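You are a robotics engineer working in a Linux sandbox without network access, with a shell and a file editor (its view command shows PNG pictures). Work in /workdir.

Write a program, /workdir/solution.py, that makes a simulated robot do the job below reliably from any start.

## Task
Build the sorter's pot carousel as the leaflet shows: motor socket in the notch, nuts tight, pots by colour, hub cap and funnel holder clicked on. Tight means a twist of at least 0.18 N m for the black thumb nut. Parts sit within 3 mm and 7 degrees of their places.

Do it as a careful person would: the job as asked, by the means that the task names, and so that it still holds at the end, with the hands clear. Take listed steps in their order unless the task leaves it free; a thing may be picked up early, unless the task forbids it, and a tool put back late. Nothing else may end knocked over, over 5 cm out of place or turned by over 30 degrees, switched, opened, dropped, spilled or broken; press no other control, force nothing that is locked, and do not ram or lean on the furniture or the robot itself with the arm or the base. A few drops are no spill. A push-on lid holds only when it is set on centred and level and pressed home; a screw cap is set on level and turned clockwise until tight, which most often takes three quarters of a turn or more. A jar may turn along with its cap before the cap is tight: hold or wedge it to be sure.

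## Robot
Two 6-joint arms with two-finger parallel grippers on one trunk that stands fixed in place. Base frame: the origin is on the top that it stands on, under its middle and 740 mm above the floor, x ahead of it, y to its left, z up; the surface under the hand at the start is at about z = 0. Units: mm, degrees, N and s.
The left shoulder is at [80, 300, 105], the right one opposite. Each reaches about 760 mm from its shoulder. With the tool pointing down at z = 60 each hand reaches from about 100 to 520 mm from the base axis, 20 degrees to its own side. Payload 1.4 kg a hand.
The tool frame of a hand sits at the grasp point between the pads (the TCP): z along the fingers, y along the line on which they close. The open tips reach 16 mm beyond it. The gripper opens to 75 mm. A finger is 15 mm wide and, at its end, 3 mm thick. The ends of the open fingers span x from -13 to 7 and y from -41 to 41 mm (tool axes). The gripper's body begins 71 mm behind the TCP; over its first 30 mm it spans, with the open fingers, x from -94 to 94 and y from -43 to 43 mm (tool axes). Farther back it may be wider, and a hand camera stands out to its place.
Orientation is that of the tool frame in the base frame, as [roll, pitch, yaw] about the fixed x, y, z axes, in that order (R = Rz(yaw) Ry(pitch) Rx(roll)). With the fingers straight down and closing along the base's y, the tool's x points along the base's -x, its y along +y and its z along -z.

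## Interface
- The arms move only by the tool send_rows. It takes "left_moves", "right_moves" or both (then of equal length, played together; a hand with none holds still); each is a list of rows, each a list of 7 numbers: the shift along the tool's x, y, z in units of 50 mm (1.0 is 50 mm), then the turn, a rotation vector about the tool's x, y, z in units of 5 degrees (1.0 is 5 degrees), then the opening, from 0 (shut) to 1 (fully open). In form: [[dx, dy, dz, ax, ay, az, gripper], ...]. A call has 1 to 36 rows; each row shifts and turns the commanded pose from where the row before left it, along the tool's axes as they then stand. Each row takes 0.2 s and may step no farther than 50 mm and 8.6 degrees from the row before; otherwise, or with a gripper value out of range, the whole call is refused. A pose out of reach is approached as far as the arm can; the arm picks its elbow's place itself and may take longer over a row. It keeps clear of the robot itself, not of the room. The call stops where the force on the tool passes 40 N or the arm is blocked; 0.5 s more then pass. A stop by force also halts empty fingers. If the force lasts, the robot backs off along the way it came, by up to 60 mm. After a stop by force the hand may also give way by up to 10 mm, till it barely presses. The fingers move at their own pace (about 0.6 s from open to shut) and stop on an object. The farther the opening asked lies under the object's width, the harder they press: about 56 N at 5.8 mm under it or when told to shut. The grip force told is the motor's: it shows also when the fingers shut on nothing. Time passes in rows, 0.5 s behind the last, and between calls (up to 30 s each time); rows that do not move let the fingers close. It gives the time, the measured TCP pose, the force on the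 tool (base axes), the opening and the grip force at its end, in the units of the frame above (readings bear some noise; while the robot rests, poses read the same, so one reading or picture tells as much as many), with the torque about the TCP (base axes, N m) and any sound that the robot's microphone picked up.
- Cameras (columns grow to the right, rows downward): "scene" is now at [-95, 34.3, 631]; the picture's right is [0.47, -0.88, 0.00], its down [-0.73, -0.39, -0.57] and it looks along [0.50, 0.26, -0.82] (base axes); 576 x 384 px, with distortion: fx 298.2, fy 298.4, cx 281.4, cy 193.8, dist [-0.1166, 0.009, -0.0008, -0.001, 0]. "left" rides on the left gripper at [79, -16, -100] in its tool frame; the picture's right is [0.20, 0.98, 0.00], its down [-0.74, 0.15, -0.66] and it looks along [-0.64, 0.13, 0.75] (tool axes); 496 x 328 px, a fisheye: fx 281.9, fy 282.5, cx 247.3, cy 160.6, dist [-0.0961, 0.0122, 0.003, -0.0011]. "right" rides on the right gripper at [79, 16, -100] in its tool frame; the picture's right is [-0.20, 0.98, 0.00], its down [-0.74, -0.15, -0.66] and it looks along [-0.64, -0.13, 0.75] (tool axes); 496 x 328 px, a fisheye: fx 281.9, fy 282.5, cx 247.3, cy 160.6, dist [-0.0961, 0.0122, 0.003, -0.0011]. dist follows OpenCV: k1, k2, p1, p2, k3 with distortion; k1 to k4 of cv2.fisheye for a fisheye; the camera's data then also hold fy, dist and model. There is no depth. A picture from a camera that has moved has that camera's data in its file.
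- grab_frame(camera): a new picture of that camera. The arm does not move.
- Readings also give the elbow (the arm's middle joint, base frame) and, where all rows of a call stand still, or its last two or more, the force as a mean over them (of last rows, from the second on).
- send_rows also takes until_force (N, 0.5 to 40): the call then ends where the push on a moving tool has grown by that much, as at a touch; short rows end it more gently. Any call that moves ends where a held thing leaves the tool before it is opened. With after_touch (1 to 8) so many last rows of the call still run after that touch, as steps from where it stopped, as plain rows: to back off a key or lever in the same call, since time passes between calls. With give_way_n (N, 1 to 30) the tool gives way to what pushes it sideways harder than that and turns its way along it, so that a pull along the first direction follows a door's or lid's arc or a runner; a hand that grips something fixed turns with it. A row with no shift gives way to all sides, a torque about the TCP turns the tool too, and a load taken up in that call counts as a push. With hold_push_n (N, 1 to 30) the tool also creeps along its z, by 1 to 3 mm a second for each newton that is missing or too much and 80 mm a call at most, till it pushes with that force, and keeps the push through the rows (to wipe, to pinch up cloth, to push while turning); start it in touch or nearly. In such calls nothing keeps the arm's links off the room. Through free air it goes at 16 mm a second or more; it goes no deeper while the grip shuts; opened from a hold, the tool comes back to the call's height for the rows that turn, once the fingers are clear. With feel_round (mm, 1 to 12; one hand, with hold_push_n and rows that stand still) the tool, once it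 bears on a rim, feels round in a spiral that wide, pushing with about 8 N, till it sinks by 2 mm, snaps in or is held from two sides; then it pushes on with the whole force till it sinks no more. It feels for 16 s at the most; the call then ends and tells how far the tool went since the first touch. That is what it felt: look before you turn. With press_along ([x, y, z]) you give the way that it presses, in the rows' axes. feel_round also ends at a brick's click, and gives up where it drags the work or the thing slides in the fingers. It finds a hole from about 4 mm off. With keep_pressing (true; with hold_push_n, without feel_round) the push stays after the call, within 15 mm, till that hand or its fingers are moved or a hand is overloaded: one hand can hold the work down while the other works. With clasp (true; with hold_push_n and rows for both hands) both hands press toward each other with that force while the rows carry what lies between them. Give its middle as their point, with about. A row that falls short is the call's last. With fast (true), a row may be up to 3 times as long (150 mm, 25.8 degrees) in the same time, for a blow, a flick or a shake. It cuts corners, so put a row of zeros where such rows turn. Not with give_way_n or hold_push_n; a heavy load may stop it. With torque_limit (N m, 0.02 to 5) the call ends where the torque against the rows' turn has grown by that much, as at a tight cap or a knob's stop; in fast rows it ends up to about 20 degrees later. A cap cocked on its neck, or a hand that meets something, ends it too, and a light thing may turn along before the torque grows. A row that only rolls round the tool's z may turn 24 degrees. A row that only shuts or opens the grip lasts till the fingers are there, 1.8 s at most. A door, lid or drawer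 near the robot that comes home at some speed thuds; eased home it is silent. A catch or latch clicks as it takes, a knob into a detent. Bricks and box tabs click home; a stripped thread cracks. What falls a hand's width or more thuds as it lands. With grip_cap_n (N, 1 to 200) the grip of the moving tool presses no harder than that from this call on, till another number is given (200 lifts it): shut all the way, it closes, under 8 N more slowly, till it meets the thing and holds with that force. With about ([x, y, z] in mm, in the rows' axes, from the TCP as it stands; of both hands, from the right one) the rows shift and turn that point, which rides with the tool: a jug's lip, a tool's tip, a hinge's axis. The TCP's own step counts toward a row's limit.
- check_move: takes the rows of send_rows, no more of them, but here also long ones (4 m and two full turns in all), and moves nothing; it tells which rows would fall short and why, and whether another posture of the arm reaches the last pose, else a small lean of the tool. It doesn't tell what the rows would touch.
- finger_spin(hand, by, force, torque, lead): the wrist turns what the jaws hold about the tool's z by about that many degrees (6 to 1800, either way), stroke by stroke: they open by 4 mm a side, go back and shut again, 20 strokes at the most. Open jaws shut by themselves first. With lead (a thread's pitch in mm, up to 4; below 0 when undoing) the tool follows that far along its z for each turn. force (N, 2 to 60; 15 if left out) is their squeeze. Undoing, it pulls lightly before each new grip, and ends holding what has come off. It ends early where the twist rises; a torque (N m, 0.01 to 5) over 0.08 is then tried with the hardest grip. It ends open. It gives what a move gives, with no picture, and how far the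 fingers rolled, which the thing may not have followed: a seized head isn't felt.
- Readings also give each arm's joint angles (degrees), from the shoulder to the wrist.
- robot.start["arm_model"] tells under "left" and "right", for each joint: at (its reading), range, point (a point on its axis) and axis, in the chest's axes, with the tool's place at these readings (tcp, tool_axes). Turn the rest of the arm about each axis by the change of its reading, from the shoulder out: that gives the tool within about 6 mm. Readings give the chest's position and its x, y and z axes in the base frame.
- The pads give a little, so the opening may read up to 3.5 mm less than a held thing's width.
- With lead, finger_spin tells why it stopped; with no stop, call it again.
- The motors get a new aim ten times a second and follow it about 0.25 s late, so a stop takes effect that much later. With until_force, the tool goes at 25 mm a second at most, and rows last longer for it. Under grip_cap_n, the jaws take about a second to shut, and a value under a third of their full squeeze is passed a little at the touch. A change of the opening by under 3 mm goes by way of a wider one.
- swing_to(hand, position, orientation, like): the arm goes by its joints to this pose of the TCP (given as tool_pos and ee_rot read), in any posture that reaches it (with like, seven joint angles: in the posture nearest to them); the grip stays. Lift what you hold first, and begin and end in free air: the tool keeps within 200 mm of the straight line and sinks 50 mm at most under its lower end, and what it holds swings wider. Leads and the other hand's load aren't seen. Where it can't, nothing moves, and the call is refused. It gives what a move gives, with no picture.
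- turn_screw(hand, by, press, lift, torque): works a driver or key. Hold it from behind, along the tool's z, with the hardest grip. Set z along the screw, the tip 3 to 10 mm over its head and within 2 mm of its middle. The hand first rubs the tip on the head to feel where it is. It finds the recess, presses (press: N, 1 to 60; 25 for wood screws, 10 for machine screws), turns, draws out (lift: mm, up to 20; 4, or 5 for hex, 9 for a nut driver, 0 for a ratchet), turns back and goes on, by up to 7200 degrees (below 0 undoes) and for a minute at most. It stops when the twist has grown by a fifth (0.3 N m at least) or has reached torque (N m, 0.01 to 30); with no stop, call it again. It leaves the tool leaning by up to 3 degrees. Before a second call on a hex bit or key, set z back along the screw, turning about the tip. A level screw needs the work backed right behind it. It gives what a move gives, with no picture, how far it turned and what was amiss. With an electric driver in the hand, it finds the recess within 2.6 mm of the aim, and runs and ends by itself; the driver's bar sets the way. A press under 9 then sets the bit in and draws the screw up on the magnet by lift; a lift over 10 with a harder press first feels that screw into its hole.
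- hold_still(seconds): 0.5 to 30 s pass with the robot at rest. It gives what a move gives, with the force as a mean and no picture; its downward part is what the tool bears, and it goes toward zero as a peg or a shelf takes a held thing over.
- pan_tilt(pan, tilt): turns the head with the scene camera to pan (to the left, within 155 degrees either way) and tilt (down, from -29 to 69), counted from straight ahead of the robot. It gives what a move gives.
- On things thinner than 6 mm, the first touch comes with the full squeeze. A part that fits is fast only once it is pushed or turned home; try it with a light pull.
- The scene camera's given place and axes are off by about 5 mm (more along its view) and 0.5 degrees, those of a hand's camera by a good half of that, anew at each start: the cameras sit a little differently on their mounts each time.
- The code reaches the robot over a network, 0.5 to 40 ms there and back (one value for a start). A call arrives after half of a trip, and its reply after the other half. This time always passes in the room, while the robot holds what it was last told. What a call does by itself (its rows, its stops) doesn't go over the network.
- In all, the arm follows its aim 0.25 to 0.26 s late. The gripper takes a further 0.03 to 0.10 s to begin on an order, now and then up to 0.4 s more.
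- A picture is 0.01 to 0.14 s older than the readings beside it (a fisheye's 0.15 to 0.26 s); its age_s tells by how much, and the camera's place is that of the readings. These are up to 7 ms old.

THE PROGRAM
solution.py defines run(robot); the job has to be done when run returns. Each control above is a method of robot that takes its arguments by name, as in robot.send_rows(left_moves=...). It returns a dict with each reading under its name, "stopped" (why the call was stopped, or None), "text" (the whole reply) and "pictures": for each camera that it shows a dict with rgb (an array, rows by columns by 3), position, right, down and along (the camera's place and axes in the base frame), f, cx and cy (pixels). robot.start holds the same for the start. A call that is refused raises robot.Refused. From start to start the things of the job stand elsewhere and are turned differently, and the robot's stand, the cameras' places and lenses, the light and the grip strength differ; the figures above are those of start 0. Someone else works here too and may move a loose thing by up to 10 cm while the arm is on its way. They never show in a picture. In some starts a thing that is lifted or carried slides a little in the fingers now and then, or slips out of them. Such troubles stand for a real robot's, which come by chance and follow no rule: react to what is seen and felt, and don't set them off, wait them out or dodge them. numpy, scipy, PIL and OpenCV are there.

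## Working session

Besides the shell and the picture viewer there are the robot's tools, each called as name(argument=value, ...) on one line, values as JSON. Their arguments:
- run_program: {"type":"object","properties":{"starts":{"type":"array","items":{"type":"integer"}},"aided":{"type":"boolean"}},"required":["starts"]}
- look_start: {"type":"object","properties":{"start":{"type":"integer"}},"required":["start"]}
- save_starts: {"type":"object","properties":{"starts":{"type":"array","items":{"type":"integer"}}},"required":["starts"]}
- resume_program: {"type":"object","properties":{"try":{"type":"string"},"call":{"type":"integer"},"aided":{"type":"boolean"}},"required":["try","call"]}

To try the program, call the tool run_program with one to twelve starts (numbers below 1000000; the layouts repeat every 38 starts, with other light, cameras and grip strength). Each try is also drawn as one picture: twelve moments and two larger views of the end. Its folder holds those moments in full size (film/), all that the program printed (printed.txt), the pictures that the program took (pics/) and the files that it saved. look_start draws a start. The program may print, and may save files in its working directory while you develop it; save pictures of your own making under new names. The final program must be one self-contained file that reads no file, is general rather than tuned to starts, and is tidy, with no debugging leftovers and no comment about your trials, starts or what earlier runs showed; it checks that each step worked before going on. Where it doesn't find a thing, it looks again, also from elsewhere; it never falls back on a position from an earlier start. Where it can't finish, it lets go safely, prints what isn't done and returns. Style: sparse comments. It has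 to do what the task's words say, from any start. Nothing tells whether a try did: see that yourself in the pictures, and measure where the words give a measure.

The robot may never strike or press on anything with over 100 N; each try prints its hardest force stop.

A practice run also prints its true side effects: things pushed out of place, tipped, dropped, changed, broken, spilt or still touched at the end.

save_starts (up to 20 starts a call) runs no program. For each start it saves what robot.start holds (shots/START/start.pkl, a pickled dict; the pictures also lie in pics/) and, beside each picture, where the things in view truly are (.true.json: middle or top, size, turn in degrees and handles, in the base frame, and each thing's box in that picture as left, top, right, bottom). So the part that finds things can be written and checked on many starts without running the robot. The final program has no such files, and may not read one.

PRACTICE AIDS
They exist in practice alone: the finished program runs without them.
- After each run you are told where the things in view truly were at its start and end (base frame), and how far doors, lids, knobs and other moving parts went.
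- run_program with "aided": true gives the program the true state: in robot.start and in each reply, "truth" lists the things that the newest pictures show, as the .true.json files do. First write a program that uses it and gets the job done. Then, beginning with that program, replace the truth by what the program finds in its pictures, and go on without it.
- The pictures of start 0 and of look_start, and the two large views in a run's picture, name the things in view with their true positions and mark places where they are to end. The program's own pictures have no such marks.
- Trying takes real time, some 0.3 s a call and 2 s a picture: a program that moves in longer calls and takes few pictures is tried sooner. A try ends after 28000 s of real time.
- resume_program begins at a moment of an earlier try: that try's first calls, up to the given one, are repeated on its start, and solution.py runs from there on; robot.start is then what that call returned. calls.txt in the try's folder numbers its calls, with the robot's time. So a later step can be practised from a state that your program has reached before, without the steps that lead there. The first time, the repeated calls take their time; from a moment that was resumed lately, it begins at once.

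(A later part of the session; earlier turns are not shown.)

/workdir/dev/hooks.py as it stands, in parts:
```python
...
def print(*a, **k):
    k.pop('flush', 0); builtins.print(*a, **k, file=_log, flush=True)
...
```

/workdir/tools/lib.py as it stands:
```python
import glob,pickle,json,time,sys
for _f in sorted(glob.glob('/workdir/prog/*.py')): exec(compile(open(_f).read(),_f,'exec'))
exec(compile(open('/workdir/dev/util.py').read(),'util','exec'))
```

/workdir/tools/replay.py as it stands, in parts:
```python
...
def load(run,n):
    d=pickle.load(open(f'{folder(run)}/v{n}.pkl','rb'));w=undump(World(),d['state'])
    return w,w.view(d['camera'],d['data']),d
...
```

```bash
cd /workdir && cat prog/50_plan.py prog/70_body.py
```

```text
# ---------------------------------------------------------------- clearance and paths

def finger_balls():
    rows = np.array([(-72, 3, -85, 3, 27), (-38, 7, -54.5, 2.7, 18), (-11, 7, -30, 1, 7), (4, 7, -16, 0, 4.3), (16, 7, -7, 0, 3)])
    balls = []
    for z in (14.5, 10, 4, -3, -11, -20, -30, -42, -55, -67):
        front, back, inner, outer = (np.interp(z, rows[:, 0], rows[:, k]) for k in range(1, 5))
        r = (outer - inner) / 2
        balls += [(x, inner + r, z, r) for x in np.linspace(back + r, front - r, 3 if z > 12 else 4 if z > 0 else 5)]
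    return np.array(balls + [(-80, 13, -62, 11)])


def solid_balls(solids):
    balls = []
    for *centre, hx, hy, hz, corner in solids:
        r = min(hx, hy, hz, 8)
        axes = [np.linspace(r - h, h - r, 1 + int(np.ceil(2 * (h - r) / 13))) for h in (hx, hy, hz)]
        P = np.stack(np.meshgrid(*axes), -1).reshape(-1, 3)
        if corner:
            P[:, :2] *= np.minimum(1, (hx - r) / (norm(P[:, :2], axis=1, keepdims=True) + 1e-9))
        balls.append(np.c_[P + centre, np.full(len(P), r)])
    return np.vstack(balls)


FINGER_BALLS = finger_balls()
LINK_BALLS = {4: [(0, 0, 0, 46), (-35, 0, 0, 42), (30, 0, 0, 38)], 3: [(0, 0, 0, 48)],
              2: [(0, 0, 0, 52), (-45, 0, 45, 48), (-60, 0, 110, 38), (-60, 0, 175, 38)],
              1: [(0, 0, z, 42) for z in (70, 130, 195)]}
FIXED = [drum(42, 0, 800, -20, 0), drum(58, 0, 45, -20, 0), box(700, 800, -2000, 2000, 0, 900)]
FIXED += [s for y in (-300, 300) for s in (drum(47, 0, 150, 60, y), box(22, 98, y - 102, y + 102, 0, 8))]
UPPER_ARM = [0, 0, 132, 32, 40, 150, 20]
TYPICAL = np.array([0, 20, 95, 55, 90, 0.0])
PARKED = np.array([-40, -25, 85, 80, 90, 0.0])


def hand_balls(hand, opening):
    s, finger = SIDE[hand], FINGER_BALLS + (0, opening / 2, 0, 0)
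    body = [(x, y, -83, 14) for x in (-80, -56, -32, -9) for y in (-31, 0, 31)]
    body += [(-44, 0, -122, 40), (-80, 0, -105, 20), (80, -16 * s, -108, 20), (45, -12 * s, -118, 9), (15, -8 * s, -122, 9)]
    return np.vstack([finger, finger * (1, -1, 1, 1), body])


def arm_balls(frames):
    balls = [(apply(frames[k], np.array(b, float)[:, :3]), np.array(b)[:, 3]) for k, b in LINK_BALLS.items()]
    return np.concatenate([b[0] for b in balls], -2), np.concatenate([b[1] for b in balls])


def box_distance(Q, solids):
    """Signed distance of points, given from the solids' middles in their axes."""
    corner = solids[..., 6]
    x, y, z = (np.abs(Q[..., k]) - solids[..., 3 + k] for k in range(3))
    x, y = x + corner, y + corner
    flat = np.sqrt(np.maximum(x, 0) ** 2 + np.maximum(y, 0) ** 2) + np.minimum(np.maximum(x, y), 0) - corner
    return np.sqrt(np.maximum(flat, 0) ** 2 + np.maximum(z, 0) ** 2) + np.minimum(np.maximum(flat, z), 0)


class Room:
    """What one arm has to keep clear of, as things stand now or once the other arm is parked."""

    def __init__(self, world, hand, without=(), parked=False):
        self.world, self.hand, self.root = world, hand, world.root(hand)
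        self.offset = world.true_joints(hand, TYPICAL) - TYPICAL
        things = [(np.eye(4), np.array(FIXED, float))]
        things += [(world.pose(p), p.kind.solids) for p in world.known() if p not in without and p.parent != hand]
        self.solids = np.vstack([s for _, s in things]).astype(np.float32)
        self.back = np.array([inv(T @ shift(*s[:3])) for T, solids in things for s in solids], np.float32)
        other = OTHER[hand]
        frames = world.root(other) @ np.array(chain(other, PARKED if parked and other in world.hands else world.true_joints(other)))
        P, r = arm_balls(frames)
        grip = np.array([(-10, 0, -10, 45), (-35, 0, -70, 75), (70, 0, -108, 38)], float)
        self.other = np.vstack([np.c_[P, r], np.c_[apply(frames[6], grip[:, :3]), grip[:, 3]]])

    def joints(self, T):
        return ik(self.hand, inv(self.root) @ T) - self.offset

    def tool(self, q):
        return self.root @ fk(self.hand, q + self.offset)

    def distance(self, P, among=slice(None), within=60):
        """Distance of points P[group, point] to the nearest solid, where that lies within so many mm."""
        P, back, solids = P.astype(np.float32), self.back[among], self.solids[among]
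        middle = P.mean(1)
        near = box_distance(np.einsum('mij,nj->nmi', back[:, :3, :3], middle) + back[:, :3, 3], solids)
        i, m = np.nonzero(near < norm(P - middle[:, None], axis=2).max(1)[:, None] + within)
        out = np.full(P.shape[:2], 200, np.float32)
        if len(i):
            d = box_distance(apply(back[m], P[i]), solids[m, None])
            starts = np.flatnonzero(np.diff(i, prepend=-1))
            out[i[starts]] = np.minimum.reduceat(d, starts)
        return out

    def clearance(self, q, opening, load=None, floor=0.0):
        """The least gaps, at these joint angles, of the finger tips and of all else; load is balls in the tool's axes."""
        frames = [self.root @ T for T in chain(self.hand, np.atleast_2d(q) + self.offset)]
        balls = hand_balls(self.hand, opening)
        tips = balls[:, 2] > 0
        if load is not None:
            balls, tips = np.vstack([balls, load]), np.r_[tips, np.ones(len(load), bool)]
        P = apply(frames[6], balls[:, :3])
        own = box_distance(apply(inv(frames[1]), P) - UPPER_ARM[:3], np.array(UPPER_ARM)) - 8
        gap = np.minimum(np.minimum(self.distance(P), P[..., 2] - floor), own) - balls[:, 3]
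        A, r = arm_balls(frames)
        arm = np.minimum(self.distance(A, slice(len(FIXED), None), 80), A[..., 2]) - r
        arm[:, :-3] = np.minimum(arm[:, :-3], self.distance(A[:, :-3], slice(len(FIXED)), 80) - r[:-3])
        A, r = np.concatenate([A, P[:, ::3]], 1), np.r_[r, balls[::3, 3] + 10]
        other = (norm(A[:, :, None] - self.other[:, :3], axis=3) - self.other[:, 3]).min(2) - r - 15
        return gap[:, tips].min(1), np.min([gap[:, ~tips].min(1), arm.min(1), other.min(1)], 0)

    def path(self, start, goal, opening, load, margin):
        """Joint waypoints that keep a margin, which shrinks near the two ends to what these have."""
        ends = np.array([start, goal])
        tips, gaps = self.tool(ends)[:, :3, 3], np.min(self.clearance(ends, opening, load), 0) - 1.5
        rng = np.random.default_rng(0)

        def free(a, b):
            q = a + (b - a) * np.linspace(0, 1, 2 + int(np.abs((b - a) * (1, 1, 1, 0.6, 0.5, 0.4)).max() / 1.5))[:, None]
            if outreach(q).min() < min(70, outreach(ends).min() - 3) or q[:, 2].min() < min(36, ends[:, 2].min()) - 1:
                return False
            for part in (q[2::5], q):
                if len(part):
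                    away = norm(self.tool(part)[:, None, :3, 3] - tips, axis=2)
                    need = np.minimum((gaps + margin / 100 * np.maximum(away - 330 / margin, 0)).min(1), margin)
                    floor = np.clip(0.4 * away.min(1, keepdims=True) - 20, 0, 2 * margin)
                    if np.any(np.min(self.clearance(part, opening, load, floor), 0) < need):
                        return False
            return True

        def lifted(q):
            if rng.random() < 0.5:
                back = shift(0, 0, rng.uniform(20, 110)) @ self.tool(q) @ shift(0, 0, -rng.uniform(0, 50))
                if slack(self.joints(back)) > 2:
                    return self.joints(back)
            step = rng.uniform((-8, -35, -30, -25, -12, -20), (8, 3, 15, 25, 12, 20)) * rng.uniform(0.2, 1.5)
            return np.clip(q + step, LOW + 3, HIGH - 3)

        if gaps[1] < -4:
            return None
        if free(start, goal):
            return [goal]
        trees = [[[start]], [[goal]]]
        for k in range(500):
            mine, theirs = trees[k % 2], trees[1 - k % 2]
            branch = mine[rng.integers(len(mine)) if k > 40 and k % 5 else 0]
            q = lifted(branch[-1])
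            if k > 60 and k % 3 == 0:
                q = q + (theirs[0][0] - q) * rng.uniform(0, 1, 6) * (1, 0, 0, 0, 1, 1)
            if free(branch[-1], q):
                mine.append(branch + [q])
                for twig in sorted(theirs, key=lambda t: norm(t[-1] - q))[:3]:
                    if free(q, twig[-1]):
                        way = (mine[-1] + twig[::-1])[::-1 if k % 2 else 1]
                        for i in range(len(way) - 2, 0, -1):
                            if free(way[i - 1], way[i + 1]):
                                del way[i]
                        return way[1:]
        return None


def strain(q, least=2.5):
    """A cost for postures near a joint's limit, a stretched elbow or a wrist over the shoulder."""
    ease = np.minimum(q - LOW, HIGH - q)
    cost = (np.maximum(9 - ease, 0) ** 2).sum(-1) / 20 + np.maximum(48 - q[..., 2], 0) ** 2 / 90
    cost = cost + (np.maximum(np.abs(q[..., 4] - 90) - 20, 0) / 25) ** 2 + (q[..., 5] / 200) ** 2 + (q[..., 0] / 200) ** 2
    cost = cost + (np.maximum(100 - outreach(q), 0) / 30) ** 2
    return np.where((slack(q) > least) & (np.abs(q[..., 4] - 90) < 72) & (outreach(q) > 50) & (q[..., 2] > 28 + least), cost, np.inf)


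def squeeze(tips, rest):
    """A cost for narrow gaps at the finger tips and elsewhere."""
    cost = np.maximum(4 - tips, 0) ** 2 / 12 + np.maximum(14 - rest, 0) ** 2 / 40
    return np.where((tips > 0.2) & (rest > 1.5), cost, np.inf)


# ---------------------------------------------------------------- grasps and their sequence

SEATS = {'motor': shift(0, 0, 21), 'plate': shift(0, 0, 61), 'first nut': shift(50, 0, 67), 'second nut': shift(-50, 0, 67),
         'turntable': shift(0, 0, 87), 'cap': shift(0, 0, 109),
         **{f'{c} pot': rz(a) @ shift(59, 0, 91) for c, a in COLOURS.items()},
         'holder': shift(112, 0, 171), 'funnel': shift(59, 0, 145.4)}
GATES = {'motor': [13.4], 'plate': [57, 26, 12.4], 'nut': [6.5], 'turntable': [20], 'cap': [9], 'pot': [7.2],
         'holder': [15.3], 'funnel': [32]}
SPREAD, LIFT = 16, 22


class Grasps:
    """All grasps of a part; those that its symmetry makes alike share a family."""

    def __init__(self, part, grips=None):
        grips, period = grips or part.kind.grips, 360 // (part.kind.turns or 24)
        rows = [(grip, azimuth, lean) for grip in grips for azimuth in grip.azimuths for lean in grip.leans]
        self.grip, self.lean = [row[0] for row in rows], np.array([row[2] for row in rows], float)
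        self.pose = np.array([grip.pose(azimuth, lean) for grip, azimuth, lean in rows])
        self.cost = np.minimum(np.abs(self.lean) / 24, 2) ** 2 + np.array([grip.cost for grip in self.grip])
        keys = [(grips.index(grip), azimuth % period, lean) for grip, azimuth, lean in rows]
        self.family = np.unique(keys, axis=0, return_inverse=True)[1].ravel()
        self.opening = np.array([min(grip.width + SPREAD, 75) for grip in self.grip])

    def costs(self, room, T, rise, check=True):
        """The cost of each grasp with the part at T, and at rise mm over it."""
        tool = T[..., None, :, :] @ self.pose
        q = [room.joints(P) for P in (tool, shift(0, 0, rise) @ tool, tool @ shift(0, 0, -22))]
        cost = strain(q[0]) + 0.3 * strain(q[1]) + 0.1 * strain(q[2]) + self.cost
        cost = np.where(tool[..., 2, 2] < -0.2, cost, np.inf)
        for k in range(3 if check else 0):
            for opening in np.unique(self.opening):
                ok = np.isfinite(cost) & (self.opening == opening)
                if ok.any():
                    cost[ok] += squeeze(*room.clearance(q[k][ok], opening)) * (1 if k == 0 else 0.3)
        return cost

    def hidden(self, room, T):
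        """Whether something stands between the camera and the part at T, as the hand closes in on it."""
        eyes = (T @ self.pose @ shift(0, 0, -10) @ camera_mount(room.hand))[:, None, :3, 3]
        points = apply(T, np.array([grip.point for grip in self.grip]))[:, None]
        return room.distance(points + (eyes - points) * np.linspace(0.2, 0.9, 14)[:, None], within=5).min(1) < 3

    def best(self, cost):
        """The least cost in each family."""
        order = np.argsort(self.family, kind='stable')
        return np.minimum.reduceat(cost[..., order], np.flatnonzero(np.diff(self.family[order], prepend=-1)), -1)


def staging(world, room, part):
    """Poses to put a part down in on its way, the poses that it then rests in, and what each costs."""
    kind, ys = part.kind, [world.pose(p)[1, 3] for p in world.known() if 'tray' in p.name or p.name == 'base']
    walls = (room.solids[:, 5] != 2) | (room.solids[:, 3] < 100)
    grid = np.mgrid[110:471:10, min(ys) - 120:max(ys) + 120:10].reshape(2, -1).T
    gap = room.distance(np.c_[grid, np.full(len(grid), 8.0)][:, None], walls, 150)[:, 0]
    spots, poses = [], []
    for k in np.argsort(np.abs(grid[:, 1]) / 15 - np.minimum(gap, kind.shape.radius + 25)):
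        if gap[k] > kind.shape.points[:, 1].max() + 8 and len(spots) < 22 and all(norm(grid[k] - s) > 50 for s in spots):
            spots.append(grid[k])
    for p in spots:
        for yaw in range(0, 360 // (kind.turns or 24), 15):
            T = resting(kind.shape, shift(*p, 0) @ rz(yaw) @ shift(*-kind.shape.middle), floor_at(world, p)[0])
            poses.append((T, T, 3.0 if part.name == 'funnel' else 0.0))
        if part.name == 'funnel' and tilt(world.pose(part)) > 30:
            for yaw in range(0, 360, 20):
                lying, tipped = (resting(kind.shape, shift(*p, 0) @ rz(yaw) @ ry(a) @ shift(0, 0, -23), floor_at(world, p)[0])
                                 for a in (73.3, 100))
                poses += [(lying, lying, 1.0), (tipped, lying, 4.0)]
    if not poses:
        raise Trouble(f'there is no room to put the {part.name} down')
    put, get, extra = (np.array(column) for column in zip(*poses))
    balls = solid_balls(kind.solids)
    gap = (room.distance(apply(put, balls[:, :3]), walls) - balls[:, 3]).min(1)
    return put, get, np.where(gap > 5, extra + np.maximum(20 - gap, 0) / 8, np.inf)


def next_leg(world, part, goal, barred, toll):
    """The hand, the grasp and the pose to bring the part to next: the goal, or a stop that is worth the toll."""
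    grasps, now, rise = Grasps(part), world.pose(part), GATES[sort_of(part)][0] + 6
    rooms = [Room(world, hand, [part], parked=True) for hand in world.hands]
    pick = np.array([grasps.costs(room, now, LIFT) + 4 * grasps.hidden(room, now) for room in rooms])
    for hand, tool in barred:
        alike = norm((now @ grasps.pose - tool)[:, :3, :3], axis=(1, 2)) < 0.4
        pick[world.hands.index(hand), alike] += 3
    first = grasps.best(pick)
    last = grasps.best(np.array([grasps.costs(room, goal, rise) for room in rooms]))
    total, stop = first + last, None
    if total.min() > toll:
        put, get, extra = staging(world, rooms[0], part)
        down, up = (np.stack([grasps.best(grasps.costs(room, T, 20, False)) for room in rooms], 1) for T in (put, get))
        checked = set()
        while True:
            one = (up + last).min((1, 2)) + extra + toll
            onward = (down + one[:, None, None]).min(0)
            two = (up + onward).min((1, 2)) + extra + toll
            ways = first + down + np.minimum(one, two)[:, None, None]
            k = int(np.argmin(ways.min((1, 2))))
            if ways[k].min() >= total.min():
                break
            todo = {k}
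            if two[k] < one[k]:
                family = np.unravel_index(np.argmin(up[k] + onward), onward.shape)
                todo.add(int(np.argmin(down[:, family[0], family[1]] + one)))
            if todo <= checked:
                total, stop = ways[k], put[k]
                break
            for k in todo - checked:
                down[k], up[k] = ([grasps.best(grasps.costs(room, T[k], 20)) for room in rooms] for T in (put, get))
            checked |= todo
    if not np.isfinite(total.min()):
        raise Trouble(f'no grasp brings the {part.name} to its place')
    h, family = np.unravel_index(np.argmin(total), total.shape)
    k = int(np.argmin(np.where(grasps.family == family, pick[h], np.inf)))
    return world.hands[h], grasps.grip[k], grasps.pose[k], stop


# ---------------------------------------------------------------- looking about and getting about

SLID, MOVED = np.array([4, 1, 4, 3, 8, 3.0]), np.array([6, 6, 0.5, 0.3, 0.3, 8])
INWARD = np.array([48, 0, 70, 75, 90, 0.0])
LARGE = ['plate', 'white tray', 'grey tray', 'basket', 'leaflet']
SMALL = ['plate', 'turntable', 'base', 'holder', 'funnel', *(f'{colour} pot' for colour in COLOURS), 'cap', 'motor',
         'first nut', 'second nut']


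class Body:
    def __init__(self, robot):
        self.robot, self.world = robot, World()
        take_readings(self.world, robot.start)
        self.arms = {hand: Arm(robot, self.world, hand) for hand in SIDE}
        self.finger_views, self.view, self.mistaken = dict.fromkeys(SIDE, 0), None, []

    def picture(self, camera):
        return self.world.view(camera, self.robot.grab_frame(camera=camera)['pictures'][camera])

    def panorama(self, pans=(48, 12, -25)):
        views = []
        for pan in pans:
            take_readings(self.world, self.robot.pan_tilt(pan=pan, tilt=52))
            views.append(self.picture('scene'))
        return views

    def middle(self, part):
        return apply(self.world.pose(part), part.kind.shape.middle)

    def look(self, hand, *wanted):
        """Takes a picture and corrects the estimate by all that is near. Gives the scores of those parts."""
        world, held = self.world, self.world.held(hand)
        self.view = view = self.picture(hand)
        if held:
            world.loosen(held, 0.03 * SLID)
        elif self.finger_views[hand] < 4:
            self.finger_views[hand] += world.see_fingers(view)
        eye, base = world.pose(world.camera(view))[:3, 3], world.parts['base']
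        away = {p: norm(self.middle(p) - eye) for p in world.known() if not p.kind.rough and p.parent != OTHER[hand]}
        near = sorted((p for p in away if away[p] < 330 or p in wanted), key=lambda p: away[p] / p.kind.shape.radius)
        strays = {p: (SLID, p) if p is held else (MOVED, p if p.parent is None else base) for p in wanted}
        return {p: world.see(view, p, *strays.get(p, ())) for p in near}

    def sight(self, hand, part):
        """Looks at a part that stands free. Tells whether it is where it was; if it has moved, it is found anew."""
        world, score = self.world, self.look(hand, part)[part]
        if score > 0.72 and (part.sure or part.name not in ('motor', 'funnel')):
            return True
        before, middle = world.pose(part), self.middle(part)
        if not find(world, [self.view], part, middle):
            if score or self.covered(hand, part):
                return True
            raise Lost(part)
        step = inv(before) @ world.pose(part)
        turn = abs(wrap(heading(step), 360 / part.kind.turns)) if part.kind.turns else 0
        same = norm(self.middle(part) - middle) < 12 and max(turn, tilt(step)) < 12
        part.sure &= bool(same)
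        return same

    def covered(self, hand, part):
        """Whether something stands between the hand's camera and a part."""
        line = np.linspace(self.middle(part), self.world.pose(self.world.cameras[hand])[:3, 3], 30)[4:]
        return Room(self.world, hand, [part]).distance(line[None]).min() < 3

    def load(self, hand):
        part = self.world.held(hand)
        if part:
            balls = solid_balls(part.kind.solids)
            return np.c_[apply(self.world.between(hand, part)[0], balls[:, :3]), balls[:, 3]]

    def spread(self, hand):
        return max(self.arms[hand].opening, self.world.opening[hand])

    def travel(self, hand, q, settle=False):
        arm = self.arms[hand]
        if arm.adrift:
            arm.swing(arm.aim)
        room = Room(self.world, hand)
        near = norm(room.tool(q)[:3, 3] - room.tool(arm.q)[:3, 3]) < 70
        ways = (room.path(arm.q, q, self.spread(hand), self.load(hand), margin) for margin in (22, 14, 8)[int(near):])
        way = next(filter(None, ways), None)
        if way is None:
            raise Trouble(f'the {hand} arm has no clear way')
        if not (arm.settle(way, tries=1) if settle else arm.send(arm.glide(way), rest=2)):
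            raise Trouble(f'the {hand} arm was stopped')

    def park(self, *hands):
        for hand in hands:
            if hand in self.world.hands and np.abs(self.arms[hand].q - PARKED).max() > 5:
                self.travel(hand, PARKED)

    def over(self, hand, tool, rise, back=0):
        """Readings about so far over a tool pose, and so far back from it, as far as the joints allow."""
        room = Room(self.world, hand)
        poses = np.array([shift(0, 0, k * rise * up) @ tool @ shift(0, 0, -k * (back + rise * (1 - up)))
                          for k in np.linspace(1, 0, 6) for up in (0.5, 1, 0)])
        q = np.clip(room.joints(poses), LOW + 4, HIGH - 4)
        q = q[(q[:, 2] > 26) & (outreach(q) > 45)]
        if not len(q):
            raise Trouble('a pose is out of reach')
        gap = np.min(room.clearance(q, self.spread(hand), self.load(hand)), 0)
        return q[np.argmax(np.minimum(gap, 18) - 0.2 * np.arange(len(q)))]

    def reach(self, hand, tool, tolerance=1.0):
        """Goes straight to a tool pose nearby."""
        arm, now = self.arms[hand], self.world.pose(hand)
        step = untwist(inv(now) @ tool)
        way = [self.world.joints(hand, now @ twist(step * k)) for k in ([1] if norm(step[:3]) < 25 else [0.5, 1])]
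        if not arm.settle(way, 0.4, tolerance):
            raise Trouble(f'the {hand} arm was stopped')

    def behold(self, point, appeal=lambda eye: 0.0, far=90):
        """Brings the camera of an empty hand to where it sees a point well; appeal rates its places. Gives the hand."""
        azimuth, lean, back = (a.ravel() for a in np.meshgrid(range(0, 360, 20), (-15, 0, 15, 30, 45, 60), far + np.r_[0, 40, 90]))
        tool, options = shift(*point) @ rz(azimuth) @ ry(180 - lean) @ shift(0.47 * back - 32, 0, -back), []
        for hand in self.world.hands:
            room = Room(self.world, hand, parked=True)
            q = room.joints(tool)
            cost = strain(q) + np.abs(lean) / 40 + back / 50 - appeal((tool @ camera_mount(hand))[:, :3, 3])
            ok = np.flatnonzero(np.isfinite(cost) & (tool[:, 2, 3] > 70))
            if len(ok) and not self.world.held(hand):
                options += [(cost[k], hand, q[k]) for k in ok[np.min(room.clearance(q[ok], 75), 0) > 22]]
        if not options:
            raise Trouble('no hand can look there')
        _, hand, q = min(options, key=lambda option: option[0])
        self.park(OTHER[hand])
        self.arms[hand].opening = 75.0
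        self.travel(hand, q)
        return hand

    def survey(self):
        """Finds the things with the scene camera, from postures that leave different places hidden."""
        world, views = self.world, self.panorama()
        survey(world, views, ['basket', 'leaflet', 'base'])
        self.park(*SIDE)
        views += self.panorama((-25, 12, 48))
        if world.parts['base'].T is not None and 'left' in world.hands:
            self.travel('left', INWARD)
            views += self.panorama((48,))
            self.park('left')
        for part in world.known():
            part.T = None
        survey(world, views, LARGE + SMALL)

    def outlooks(self, near):
        """Ever more views in which a missing part may show."""
        self.park(*SIDE)
        yield self.panorama()
        for hand in self.world.hands:
            self.travel(hand, INWARD)
            yield self.panorama((12 + 28 * SIDE[hand],))
            self.park(hand)
        spots = np.mgrid[90:541:150, -450:601:150, 0:1].reshape(3, -1).T
        for spot in [near, *spots[np.argsort(norm(spots - near, axis=1))]]:
            try:
                hand = self.behold(spot, far=190)
            except Trouble:
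                continue
            self.look(hand)
            yield [self.view]

    def locate(self, part):
        """Looks for a part near where it was, then everywhere."""
        world = self.world
        near = np.array([260, 300, 0.0]) if part.T is None else self.middle(part) * (1, 1, 0)
        wrong = [(p, 30) for p, name in self.mistaken if name == part.name]
        if part.T is not None and len(world.family(part)) == 1:
            self.mistaken.append((near, part.name))
        for views in self.outlooks(near):
            barred = wrong if views[0].camera == 'scene' else ()
            if find(world, views, part, near, barred) or find(world, views, part, None, barred):
                part.sure = False
                return
        part.T = None
        raise Trouble(f'the {part.name} is nowhere to be seen')

    def inspect(self, part):
        """Makes out from close by how the funnel lies, or on which side the motor has its socket."""
        world, votes, tried = self.world, np.zeros(4), np.zeros(4)
        for _ in range(7):
            middle, sides = self.middle(part), -(world.pose(part) @ rz(np.arange(4) * 90))[:, :3, 1]

            def shown(eye):
                return ramp(unit(eye - middle + (0, 0, 28)) @ sides.T, 0.2, 0.55) * (part.name == 'motor')

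            hand = self.behold(middle - (0, 0, 15), lambda eye: 4 * shown(eye) @ ((votes > -2.5) * 0.5 ** tried))
            if not self.sight(hand, part):
                votes, tried = np.zeros(4), np.zeros(4)
            if part.name == 'motor':
                votes += label_votes(world, self.view, part)
                tried += shown(world.pose(world.cameras[hand])[:3, 3])
                self.trace('votes', votes, tried)
                if np.diff(np.sort(votes))[-1] < 2.5:
                    continue
                world.attach(part, None, 90 * np.argmax(votes))
            part.sure = True
            return
        raise Trouble('the side of the motor with the socket does not show')
```

```bash
cd /workdir && cat dev/hooks.py dev/full.py dev/util.py; cat tools/sum; cat tools/fakeall; cat tools/fake.py; cat tools/ed.py; cat tools/rp.py; cat /tmp/a.py
```

```text
import traceback, builtins
_log = open('log.txt', 'w')
def print(*a, **k):
    k.pop('flush', 0); builtins.print(*a, **k, file=_log, flush=True)
class Spy:
    def __init__(s, robot): s.r, s.n, s.start, s.Refused, s.truth, s.last, s.raw, s.t = robot, 0, robot.start, robot.Refused, {}, None, None, 0
    def __getattr__(s, name):
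        f = getattr(s.r, name)
        def call(**kw):
            s.n += 1; r = f(**kw); s.last = r; s.t = r.get('time', s.t)
            extra = [l for l in r['text'].split('\n') if not l.startswith(('left_', 'right_', 'time', 'chest', 'head pan', 'left joints allow', 'right joints allow')) and l.strip()]
            extra = [l for l in extra if not l.startswith('stops so far')]
            if extra and name not in ('grab_frame', 'check_move'): print('   TEXT', s.n, name, ' | '.join(extra)[:200])
            if name == 'grab_frame': s.truth = true_poses(r.get('truth')); s.raw = r.get('truth')
            return r
        return call
def dump(job):
    w = job.world; nm = lambda p: p if p is None or isinstance(p, str) else ('@' + p.name)
    nodes = lambda d: {k: (n.T, nm(n.parent), n.sure) for k, n in d.items()}
    return dict(x=w.x.copy(), P=w.P.copy(), q=dict(w.q), opening=dict(w.opening), parts=nodes(w.parts), cameras=nodes(w.cameras), feet=nodes(w.feet), hands=list(w.hands),
                arms={h: (a.aim, a.bias, a.opening, a.adrift) for h, a in job.arms.items()}, fv=job.finger_views, n=job.robot.n, done=list(job.done), cam=job.view and job.view.camera)
def undump(w, d, job=None):
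    w.x, w.P, w.q, w.opening, w.hands = d['x'].copy(), d['P'].copy(), dict(d['q']), dict(d['opening']), d.get('hands', list(SIDE))
    for g in ('parts', 'cameras', 'feet'):
        for k, (T, p, sure) in d[g].items():
            n = getattr(w, g)[k]; n.T, n.sure = T, sure; n.parent = w.parts[p[1:]] if p and p[0] == '@' else p
    if job:
        for h, v in d['arms'].items(): a = job.arms[h]; a.aim, a.bias, a.opening, a.adrift = v
        job.finger_views = d['fv']; job.robot.n = d['n']; job.done = d['done']
    return w
def checkpoint(job, tag):
    pickle.dump(dump(job), open(f'ck{job.robot.n}.pkl', 'wb')); print(f'CK {job.robot.n} {tag}  t={job.robot.t:.0f} cpu={time.process_time():.0f} real={time.time() - T0:.0f}')
def _trace(job, *a): print(f'[{job.robot.n}]', *[np.round(x, 2) if isinstance(x, (float, tuple)) else x for x in a], flush=True)
Body.trace, Body.mark, T0 = _trace, checkpoint, time.time()
_look, _find = Body.look, find
LAST = {}
def picture(job, camera):
    data = job.robot.grab_frame(camera=camera)['pictures'][camera]
    pickle.dump(dict(state={**dump(job), 'P': job.world.P.astype(np.float64)}, camera=camera, data=data, truth=job.robot.raw), open(f'v{job.robot.n}.pkl', 'wb'))
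    LAST['job'] = job
    return job.world.view(camera, data)
def look(job, hand, *wanted, **k):
    seen = _look(job, hand, *wanted, **k); w = job.world
    print(f'  look {job.robot.n} {hand[0]}', ', '.join(f'{p.name.replace(" ", "")[:6].upper() if p in wanted else p.name.replace(" ", "")[:6]} {s:.2f}' for p, s in seen.items() if s or p in wanted))
    cv2.imwrite(f'o{job.robot.n:03d}.jpg', overlay(w, job.view, 2, str(job.robot.n), [p for p in w.known() if seen.get(p) or p in wanted]))
    return seen
def find(world, views, part, *a, **k):
    r = _find(world, views, part, *a, **k)
    print('  find', part.name, views[0].camera, r and f'{apply(world.pose(part), part.kind.shape.middle).round()} yaw {heading(world.pose(part)):.0f} tilt {tilt(world.pose(part)):.0f}')
    return r
Body.picture, Body.look = picture, look
def resume(robot, run, start, n):
    import glob
    f = f'/workdir/runs/{run:03d}_start{start}'
    job = Job(Spy(robot)); d = pickle.load(open((glob.glob(f'{f}/ck{n}.pkl') + glob.glob(f'{f}/v{n}.pkl'))[0], 'rb'))
    undump(job.world, d.get('state', d), job); job.view = type('V', (), dict(camera=d.get('state', d)['cam']))(); return job
_run = run
def run(robot):
    try: _run(Spy(robot))
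    except Exception: print(traceback.format_exc())


import pickle, time, os, sys
np.set_printoptions(precision=2, suppress=True, linewidth=170)
TRUE = {'carousel base': ('base', (-25, 0, -93.5)), 'stepper motor': ('motor', (0, 3.5, -48.5)), 'motor plate': ('plate', (0, 0, -3)),
        'black thumb nut': ('nut', (0, 0, -7)), 'hub cap': ('cap', (0, 0, -8)), 'turntable': ('turntable', (0, 0, -11)),
        'funnel holder': ('holder', (34.4, 0, -10)), 'feed funnel': ('funnel', (0, 0, -23)),
        'grey pot tray': ('grey tray', (0, 0, -5)), 'white motor tray': ('white tray', (0, 0, -20)), 'shirt basket': ('basket', (0, 0, -40)),
        'carousel leaflet': ('leaflet', (0, 0, 0)), **{f'{c} sorting pot': (f'{c} pot', (0, 0, -18)) for c in COLOURS}}
def true_poses(truth):
    out = {}
    for t in truth or []:
        if t['name'] not in TRUE: continue
        n, off = TRUE[t['name']]
        if n == 'nut': n = 'second nut' if 'first nut' in out else 'first nut'
        T = shift(*t['centre']) @ rz(t['yaw'] + (90 if 'tray' in n else 0)) @ shift(*off)
        if n == 'leaflet': T = shift(t['centre'][0] - 96, t['centre'][1], 0) @ rz(t['yaw'] + 90) @ ry(27)
        if n == 'funnel' and t.get('tilt', 0) > 3: T = shift(*t['centre']) @ rz(t['yaw']) @ ry(t['tilt']) @ shift(*off)
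        out[n] = T
    return out
def bright(rgb):
    im = rgb[..., ::-1].astype(np.float32) / 255
    return (np.clip(im / np.percentile(im, 99), 0, 1) ** 0.8 * 255).astype(np.uint8)
def overlay(w, v, sc=2, label='', parts=None):
    im = cv2.resize(bright(v.rgb), None, fx=sc, fy=sc, interpolation=cv2.INTER_CUBIC)
    for p in parts or w.known():
        T = w.between(w.camera(v), p)[0]
        P, a, pa = v.outline(p.kind.shape, T, w.scene(v, [p]), most=int(np.clip(900 * p.kind.shape.radius / norm(T[:3, 3]), 25, 300)))
        for u in v.pixels(apply(T, P)):
            cv2.circle(im, (int((u[0] + .5) * sc * 16 - 8), int((u[1] + .5) * sc * 16 - 8)), 10, (255, 0, 255), -1, cv2.LINE_AA, 4)
    cv2.putText(im, label, (3, 14), 0, .5, (0, 0, 0), 3); cv2.putText(im, label, (3, 14), 0, .5, (0, 255, 255))
    return im
def sheet(ims, name, W=1900):
    x = y = h = 0; pos = []
    for i in ims:
        if x + i.shape[1] > W: x = 0; y += h + 3; h = 0
        pos.append((x, y)); x += i.shape[1] + 3; h = max(h, i.shape[0])
    M = np.zeros((y + h, max(p[0] + i.shape[1] for p, i in zip(pos, ims)), 3), np.uint8)
    for (x, y), i in zip(pos, ims): M[y:y + i.shape[0], x:x + i.shape[1]] = i
    cv2.imwrite(name, M)
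def qfine(r, hand):
    q = np.delete(r[hand + '_joint angles'], 2); p = fk(hand, q)[:3, 3]; J = jacobian(hand, q, p)[:3]
    return q + J.T @ np.linalg.solve(J @ J.T + 2 * np.eye(3), r[hand + '_tool_pos'] - p)
def all_truth(n):
    import json, glob
    seen = {}; nuts = []
    for f in sorted(glob.glob(f'/workdir/shots/{n % 38}/pics/*.true.json')):
        t = json.load(open(f))
        for x in (t if isinstance(t, list) else t['things']):
            if 'nut' in x['name']:
                if all(norm(np.subtract(x['centre'], o['centre'])) > 8 for o in nuts): nuts.append(x)
            else: seen[x['name']] = x
    TP = true_poses([*seen.values(), *nuts]); y = TP['plate'][1, 3]
    TP.setdefault('white tray', TP['plate'] @ rz(90) @ shift(8, -35, -12))
    TP.setdefault('grey tray', TP['turntable'] @ rz(90) @ shift(-38, -42, -4))
    TP.setdefault('basket', shift(340, y - 334, 0)); TP.setdefault('leaflet', shift(515, y + 238, 0) @ ry(27))
    return TP
#!/bin/bash
# tools/sum RUN : one block per start
for d in /workdir/runs/$(printf %03d $1)_*; do echo "== ${d##*/}"; python3 - $d <<'P'
import sys,re
out=[];last=None
for l in open(sys.argv[1]+'/log.txt'):
    l=l.rstrip()
    if l.startswith('CK'): m=re.match(r'CK (\d+) (.*?)  t=(\d+) cpu=(\d+) real=(\d+)',l); out.append(f'{m[2].replace(" ","")[:4]}@{m[1]}/{m[3]}s'+(f' cpu{m[4]} real{m[5]}' if m[2]=='end' else ''))
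    elif 'TROUBLE' in l or l.startswith(('Stopped','Not done','The ','Traceback')) or 'Error' in l: out.append('\n   '+l[:130]+'\n  ')
    elif ' leg ' in l and (l.endswith('True') or 'right' in l): out.append('('+l.split()[-2][0].upper()+'+'*l.endswith('True')+')')
    elif 'TEXT' in l and ('left the tool' in l or 'thud' in l or 'passed its limit' in l or 'short' in l or 'crack' in l): out.append('\n   '+l.strip()[:140]+'\n  ')
print('  ',' '.join(out).replace('\n   \n','\n').replace('\n  \n','\n'))
P
done
#!/bin/bash
cd /workdir; export OMP_NUM_THREADS=1 OPENBLAS_NUM_THREADS=1
(timeout 560 python3 tools/fake.py 0-18 $1 > /tmp/f1.txt 2>&1 &  timeout 560 python3 tools/fake.py 19-37 $1 > /tmp/f2.txt 2>&1; wait)
cat /tmp/f1.txt /tmp/f2.txt | sed -E 's/(mot|pla|fir|sec|cap|blu|gre|yel|red|hol|fun|tur):R(;|$) ?//g' | grep -E "${2:-.}" | cut -c1-260
"""kinematic stand-in: python3 tools/fake.py 0-37 [seed] [v]"""
exec(open('/workdir/tools/lib.py').read())
import traceback
_s = open('/workdir/prog/10_geom.py').read(); exec(_s[_s.index('def ik('):_s.index('def slack')].replace('def ik', 'def ik2').replace('0.985', '0.9995'))
class Fake:
    class Refused(Exception): pass
    def __init__(s, n):
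        s.start = pickle.load(open(f'/workdir/shots/{n % 38}/start.pkl', 'rb')); s.t = s.n = 0; s.notes = []
        s.q = {h: np.delete(s.start[h + '_joint angles'], 2) for h in SIDE}; s.cmd = {h: fk(h, s.q[h]) for h in SIDE}; s.open = dict.fromkeys(SIDE, 75.)
    def reply(s, stopped=None, text=''):
        s.n += 1; r = dict(stopped=stopped, text=text)
        for h in SIDE: r.update({h + '_joint angles': np.insert(s.q[h], 2, 0), h + '_tool_pos': fk(h, s.q[h])[:3, 3], h + '_opening': s.open[h], h + '_ft_torque': 0})
        return r
    def width(s, h):
        w = s.job.world; T = w.pose(h)
        if w.held(h): return w.opening[h]
        best = [(norm(apply(inv(T) @ w.pose(p), g.point)[:2] * (.4, 1)) + max(abs(apply(inv(T) @ w.pose(p), g.point)[2] - 16 + g.depth) - 2, 0), g.width) for p in w.known() for g in p.kind.grips]
        d, width = min(best); return width - .8 if d < 15 else 0
    def send_rows(s, left_moves=None, right_moves=None, fast=False, torque_limit=None):
        h, rows = ('left', left_moves) if left_moves else ('right', right_moves); k = 3 if fast else 1; job = s.job; qs = []
        assert 1 <= len(rows) <= 36
        if any(norm(r[:3]) > k or norm(r[3:6]) * 5 > 8.6 * k for r in rows): s.notes.append('REFUSED'); raise s.Refused('step')
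        s.t += .5 + .2 * len(rows)
        for r in rows:
            T = s.cmd[h] @ twist(np.multiply(r[:6], (50, 50, 50, 5, 5, 5))); q = ik2(h, T)
            if slack(q) < 0: s.notes.append(f'short {q.round()} {traceback.extract_stack()[-3].name}'); return s.reply(text='short')
            s.cmd[h] = T; s.open[h] = r[6] * 75 if r[6] > .33 or r[6] * 75 > s.open[h] else max(r[6] * 75, s.width(h))
            s.q[h] = q - job.arms[h].sag(q); qs.append(s.q[h])
        caller = [f.name for f in traceback.extract_stack()]
        if 'travel' in caller or 'back_off' in caller:
            tips, rest = Room(job.world, h).clearance(np.array(qs), s.open[h], job.load(h) if 'travel' in caller else None)
            if rest.min() < -1.5 or tips.min() < -4: s.notes.append(f'graze {tips.min():.0f} {rest.min():.0f} row {np.argmin(np.minimum(tips, rest))}/{len(qs)} {job.now} {"<".join(c for c in caller[-3:-7:-1])}')
        if torque_limit and not fast and untwist(job.world.between(job.world.parts['base'], job.world.parts[job.now])[0])[2] < 67.05: return s.reply('torque')
        return s.reply()
    def swing_to(s, hand, position, like, orientation):
        q = np.delete(like, 2); s.cmd[hand] = fk(hand, q); s.q[hand] = q - s.job.arms[hand].sag(q); s.t += .8; return s.reply()
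def fake_look(job, hand, *wanted):
    job.view = type('V', (), dict(camera=hand))(); w = job.world; f = w.parts['funnel']
    if f.parent is None and 85 < tilt(w.pose(f)) < 125:
        T = w.pose(f); c = apply(T, np.array([0, 0, 23.])); yaw = np.degrees(np.arctan2(T[1, 2], T[0, 2]))
        w.put(f, resting(f.kind.shape, shift(*c) @ rz(yaw) @ ry(73.3) @ shift(0, 0, -23), floor_at(w, c)[0]), np.ones(6))
    return {p: .9 for p in w.known()}
def fake_survey(job):
    for name, T in job.truth.items(): job.world.put(job.world.parts[name], T, np.ones(6) * .01)
    w, rng = job.world, np.random.default_rng(1)
    for p in w.parts.values():
        while p.T is None:
            at = np.r_[rng.uniform(110, 330), w.pose(w.parts['plate'])[1, 3] + (rng.uniform(350, 600) if 'pot' in p.name or p.name == 'cap' else rng.uniform(-120, 80)), 14]
            if Room(w, 'left').distance(at[None, None], (Room(w, 'left').solids[:, 5] > 2.1))[0, 0] > 42 and floor_at(w, at)[1] > 28: w.put(p, shift(*at[:2], floor_at(w, at)[0]), np.ones(6) * .01)
    job.park(*SIDE)
    if 'left' in job.world.hands: job.travel('left', INWARD); job.park('left')
_release = Job.release
def release(job, part, hand, host, seat):
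    w = job.world; w.put(part, inv(w.pose(hand)) @ w.pose(host) @ seat, np.ones(6) * .01, hand); _release(job, part, hand, host, seat)
Job.release = release
_press = Job.press
def fake_press(job, hand, *a): _press(job, hand, *a); job.arms[hand].clicked = True
def label_votes(world, view, motor):
    eye = world.pose(world.cameras[view.camera])[:3, 3]; sides = -(world.pose(motor) @ rz(np.arange(4) * 90))[:, :3, 1]
    return ramp(unit(eye - world.pose(motor)[:3, 3] - (0, 0, 20)) @ sides.T, .15, .33) * (4, -4, -4, -4)
def find(*a, **k): return True
def tr(job, *a):
    if VERB: print('  ', *a)
    if a[0] == 'leg': job.robot.notes.append(a[1].replace(' ', '')[:3] + ':' + a[2][0].upper() + '+' * a[3]) if a[3] or a[2] != 'left' else None
    if a[0] == 'stroke': job.robot.notes.append(f'{a[1][0]}{a[2]:.0f}')
    if a[0] == 'TROUBLE': job.robot.notes.append(f'!{a[1]} [{">".join(f.name for f in traceback.extract_tb(a[1].__traceback__)[1:])}]')
Body.look, Body.survey, Body.trace, Job.press = fake_look, fake_survey, tr, fake_press
Body.mark = lambda job, name: setattr(job, 'now', name)
Body.snagged = lambda job, *a: False
def make(n, seed=0):
    rng = np.random.default_rng(n * 100 + seed); r = Fake(n); job = r.job = Job(r); job.now = 'start'; job.truth = all_truth(n)
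    for h, k in job.world.arm.items():
        job.world.x[k:k + 6] = rng.normal(0, OFFSETS) * (seed > 0); job.world.x[job.world.feet[h].at][:3] += rng.normal(0, (7, 6, 2)) * (seed > 0)
    job.world.P *= 1e-6
    return job
_path = Room.path
def path(room, start, goal, opening, load, margin):
    t = time.process_time(); r = _path(room, start, goal, opening, load, margin); g = room.clearance(np.array([start, goal]), opening, load)
    if r is None and margin < 10 or time.process_time() - t > 2.5: print('   PATH', room.hand, r and len(r), round(time.process_time() - t, 1), start.round(), goal.round(), room.tool(start)[:3, 3].round(), room.tool(goal)[:3, 3].round(), np.round(g).T.ravel(), load is not None)
    return r
Room.path = path
VERB = len(sys.argv) > 3
if __name__ == '__main__' and len(sys.argv) > 1:
    for n in ([k for a in sys.argv[1].split(',') for k in range(int(a.split('-')[0]), int(a.split('-')[-1]) + 1)]):
        job = make(n, int(sys.argv[2]) if len(sys.argv) > 2 else 0); t = time.process_time()
        try: job.build()
        except Exception as e: job.robot.notes.append('CRASH ' + traceback.format_exc()[-400:])
        notes = [x for k, x in enumerate(job.robot.notes) if x not in job.robot.notes[:k] or len(x) < 9]
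        print(n, len(job.done), f'{job.robot.t:.0f}s cpu {time.process_time() - t:.0f}', '; '.join(notes), flush=True)
def sub(f,a,b):
    f='/workdir/'+f; s=open(f).read(); assert s.count(a)==1,(f,a[:60],s.count(a)); open(f,'w').write(s.replace(a,b))
def between(f,a,z,b):
    """replace from the start of a up to (not including) z"""
    f='/workdir/'+f; s=open(f).read(); assert s.count(a)==1,(f,a,s.count(a)); i=s.index(a); j=s.index(z,i+len(a)) if z else len(s); open(f,'w').write(s[:i]+b+s[j:])
_s=open('/workdir/tools/replay.py').read(); exec(_s.split("if __name__")[0]); exec('def ck'+_s.split("def ck")[1])
import os,re,json
exec(open('/workdir/tools/dims.py').read())
seen={}
for f in glob.glob('/workdir/shots/33/pics/*.true.json'):
    d=json.load(open(f)); d=d if isinstance(d,list) else d.get('things',d)
    for e in d: seen[e['name']]=(e['size'],e['foot_top_z'])
print({k:v for k,v in seen.items() if 'pot' in k or 'turn' in k or 'cap' in k or 'funnel' in k})
def make(k,rb,rt,h,wall,zc): c=k.split()[0]; return Shape([lathe([(0,0),(rb,0),(rt,h),(rt-wall,h),(0,zc)],c)])
V=[]
for s in (52,54,57,69,66):
    L=[l for l in open(folder((26,s))+'/log.txt') if l.startswith('  look')]
    for tag,k in (('YELLOW','yellow pot'),('GREENP','green pot'),('BLUEPO','blue pot')):
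        ns=[int(l.split()[1]) for l in L if tag in l]
        V+=[((26,s),ns[1+(s+len(k))%3],k)]
print(len(V))
p=fitdims(make,dict(rb=19.8,rt=22.4,h=36,wall=2.2,zc=16),V,steps=(.6,.3,.15),fixed=('zc',),stray=np.array([1,1,.3,.3,.3,1.]))
import io,contextlib
with contextlib.redirect_stdout(io.StringIO()): show([((26,52),479,'blue pot'),((26,52),499,'blue pot'),((26,52),520,'blue pot'),((26,52),528,'green pot'),((26,52),570,'yellow pot'),((26,66),438,'red pot')],size=520)
```

```bash
cd /workdir && cat tools/dims.py; cat tools/replay.py | head -70; python3 - <<'E'
import json,glob
seen={}
for f in glob.glob('/workdir/shots/33/pics/*.true.json'):
    d=json.load(open(f)); d=d if isinstance(d,list) else d.get('things',d)
    for e in d: seen[e['name']]=e
for k,v in seen.items():
    if 'pot' in k and 'red' in k or 'turn' in k or 'cap' in k or 'funnel' in k: print(v)
E
```

```text
exec(open('/workdir/tools/replay.py').read().replace('__main__','x'))
def fitdims(make,p0,views,steps=(.8,.4,.2,.1),stray=np.array([1,1,.5,1,1,1.]),fixed=()):
    """views: (run,n,part). make(name,**p) gives a Shape."""
    D=[]
    for run,n,k in views:
        w,v,d=load(run,n);p=w.parts[k];T,B=w.between(w.camera(v),p)
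        D.append([k,v,T,B@w.P@B.T+np.diag(stray**2),w.scene(v,[p]),T])
    def cost(p,keep=False):
        tot=0
        for e in D:
            k,v,T,prior,others,last=e;sh=make(k,**p)
            if keep: f=v.refine(sh,T,prior,others)
            else: f=Fit(v,T,untwist(inv(T)@last),prior,lambda y:v.outline(sh,T@twist(y),others),1.2)
            if f is None or f.count==0: continue
            if keep: e[5]=f.T
            P,al,pa=v.outline(sh,f.T,others);uv,n,J=v.traces(f.T,P,al);d,s,keyed=v.match(uv,n,pa,.8)
            tot+=np.mean(np.exp(-d**2/.6)*ramp(s,.05,.3))-.004*f.surprise
        return tot/len(D)
    p=dict(p0);cost(p,True)
    for st in steps:
        for rep in range(2):
            best=cost(p)
            for key in p:
                if key in fixed: continue
                for sg in (1,-1):
                    moved=False
                    while True:
                        t={**p,key:p[key]+sg*st};c=cost(t)
                        if c>best+1e-4: p,best,moved=t,c,True
                        else: break
                    if moved: break
            cost(p,True)
        print(st,round(best,3),{k:round(x,2) for k,x in p.items()},flush=True)
    return p
def show(views,stray=MOVED*.3,size=500):
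    ims=[]
    for run,n,k in views:
        w,v,d=load(run,n);i=diag(w,v,w.parts[k],stray);ims.append(cv2.resize(i,None,fx=size/max(i.shape),fy=size/max(i.shape)))
    sheet(ims,'view/a.png',1600)
exec(open('/workdir/tools/lib.py').read())
src=open('/workdir/dev/hooks.py').read();exec(src[src.index('def dump'):src.index('def checkpoint')])
def folder(run): return glob.glob(f'/workdir/runs/{run[0]:03d}_start{run[1]}' if isinstance(run,tuple) else f'/workdir/runs/{run:03d}_*')[0]
def load(run,n):
    d=pickle.load(open(f'{folder(run)}/v{n}.pkl','rb'));w=undump(World(),d['state'])
    return w,w.view(d['camera'],d['data']),d
def diag(w,v,p,stray=np.zeros(6),sc=4):
    T,B=w.between(w.camera(v),p);R=np.kron(np.eye(2),p.T[:3,:3])
    others=w.scene(v,[p])
    f=v.refine(p.kind.shape,T,B@w.P@B.T+R.T@np.diag(np.square(stray))@R+.02*np.eye(6),others)
    if f is None: print(p.name,'not in view');return np.zeros((9,9,3),np.uint8)
    P,al,pa=v.outline(p.kind.shape,f.T,others);uv,n,J=v.traces(f.T,P,al);d,s,keyed=v.match(uv,n,pa,.8)
    hit=ramp(np.abs(d),1.8,.8)*ramp(s,.08,.3)
    print(p.name,f'score {f.score:.2f} surprise {f.surprise:.1f} n {f.count}',untwist(inv(T)@f.T),{PAINTS[a]+'/'+PAINTS[b]:(int(m.sum()),round(float(hit[m].mean()),2)) for a,b in {tuple(sorted(x)) for x in pa} for m in [(np.sort(pa,1)==(a,b)).all(1)]})
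    lo=np.maximum(uv.min(0)-12,0).astype(int);hi=(uv.max(0)+12).astype(int);sc=min(sc*2,max(2,int(800/max(hi-lo))))
    im=cv2.resize(bright(v.rgb)[lo[1]:hi[1],lo[0]:hi[0]],None,fx=sc,fy=sc,interpolation=cv2.INTER_CUBIC)
    for u,h in zip(uv,hit): cv2.circle(im,tuple((((u-lo+.5)*sc-.5)*16).astype(int)),20,(0,int(255*h),int(255*(1-h))),-1,cv2.LINE_AA,4)
    return im
if __name__=='__main__' and len(sys.argv)>3:
    ims=[]
    for n in sys.argv[2].split(','):
        w,v,d=load(int(sys.argv[1]),int(n))
        ims+=[diag(w,v,w.parts[k],eval(sys.argv[4]) if len(sys.argv)>4 else np.zeros(6)) for k in sys.argv[3].split(',')]
    sheet(ims,'view/a.png',1700)
def ck(run,n): return undump(World(),pickle.load(open(f'{folder(run)}/ck{n}.pkl','rb')))
def views(run,ns,name='view/a.png',sc=.62):
    sheet([cv2.resize(cv2.imread(f'{folder(run)}/o{n:03d}.jpg'),None,fx=sc,fy=sc,interpolation=cv2.INTER_AREA) for n in ns],name)
def strip(items,name='view/a.png',sc=.47):
    import re
    ims=[]
    for r,ns in items:
        have=sorted(int(re.findall(r'o(\d+)\.jpg',f)[-1]) for f in glob.glob(folder(r)+'/o*.jpg'))
        for n in ns:
            n=min(have,key=lambda k:abs(k-n));i=cv2.resize(cv2.imread(f'{folder(r)}/o{n:03d}.jpg'),None,fx=sc,fy=sc,interpolation=cv2.INTER_AREA)
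            cv2.putText(i,f'{r[1]}:{n}',(3,i.shape[0]-6),0,.6,(0,0,0),4);cv2.putText(i,f'{r[1]}:{n}',(3,i.shape[0]-6),0,.6,(0,255,255),1);ims.append(i)
    sheet(ims,name)
{'name': 'turntable', 'centre': [388.0, 575.0, 15.0], 'size': [176.0, 176.0, 22.0], 'yaw': -90.0, 'tilt': 0, 'foot_top_z': [4.0, 26.0], 'box': [183, 192, 306, 273]}
{'name': 'red sorting pot', 'centre': [248.0, 548.0, 22.0], 'size': [46.0, 44.0, 36.0], 'yaw': -90.0, 'tilt': 0, 'foot_top_z': [4.0, 40.0], 'box': [225, 133, 282, 197]}
{'name': 'feed funnel', 'centre': [438.0, -121.0, 31.0], 'size': [48.0, 48.0, 46.0], 'yaw': -90.0, 'tilt': 0, 'foot_top_z': [8.0, 54.0]}
{'name': 'hub cap', 'centre': [419.0, 459.0, 12.0], 'size': [24.0, 24.0, 16.0], 'yaw': -108.0, 'tilt': 0, 'foot_top_z': [4.0, 20.0], 'box': [154, 232, 175, 251]}
{'name': 'funnel holder', 'centre': [435.0, -3.0, 14.0], 'size': [91.0, 54.0, 20.0], 'yaw': -90.0, 'tilt': 0, 'foot_top_z': [4.0, 24.0], 'box': [-36, 172, -10, 195]}
```

```bash
cd /workdir && export OMP_NUM_THREADS=1 OPENBLAS_NUM_THREADS=1 && sed -i '/^seen={}/,/^print({k/d' /tmp/a.py && timeout 560 python3 /tmp/a.py 2>&1 | tail -8
```

```text
15
0.6 0.493 {'rb': 19.2, 'rt': 22.4, 'h': 36, 'wall': 2.2, 'zc': 16}
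0.3 0.493 {'rb': 19.2, 'rt': 22.4, 'h': 36, 'wall': 2.2, 'zc': 16}
0.15 0.496 {'rb': 19.2, 'rt': 22.4, 'h': 35.7, 'wall': 2.05, 'zc': 16}
```

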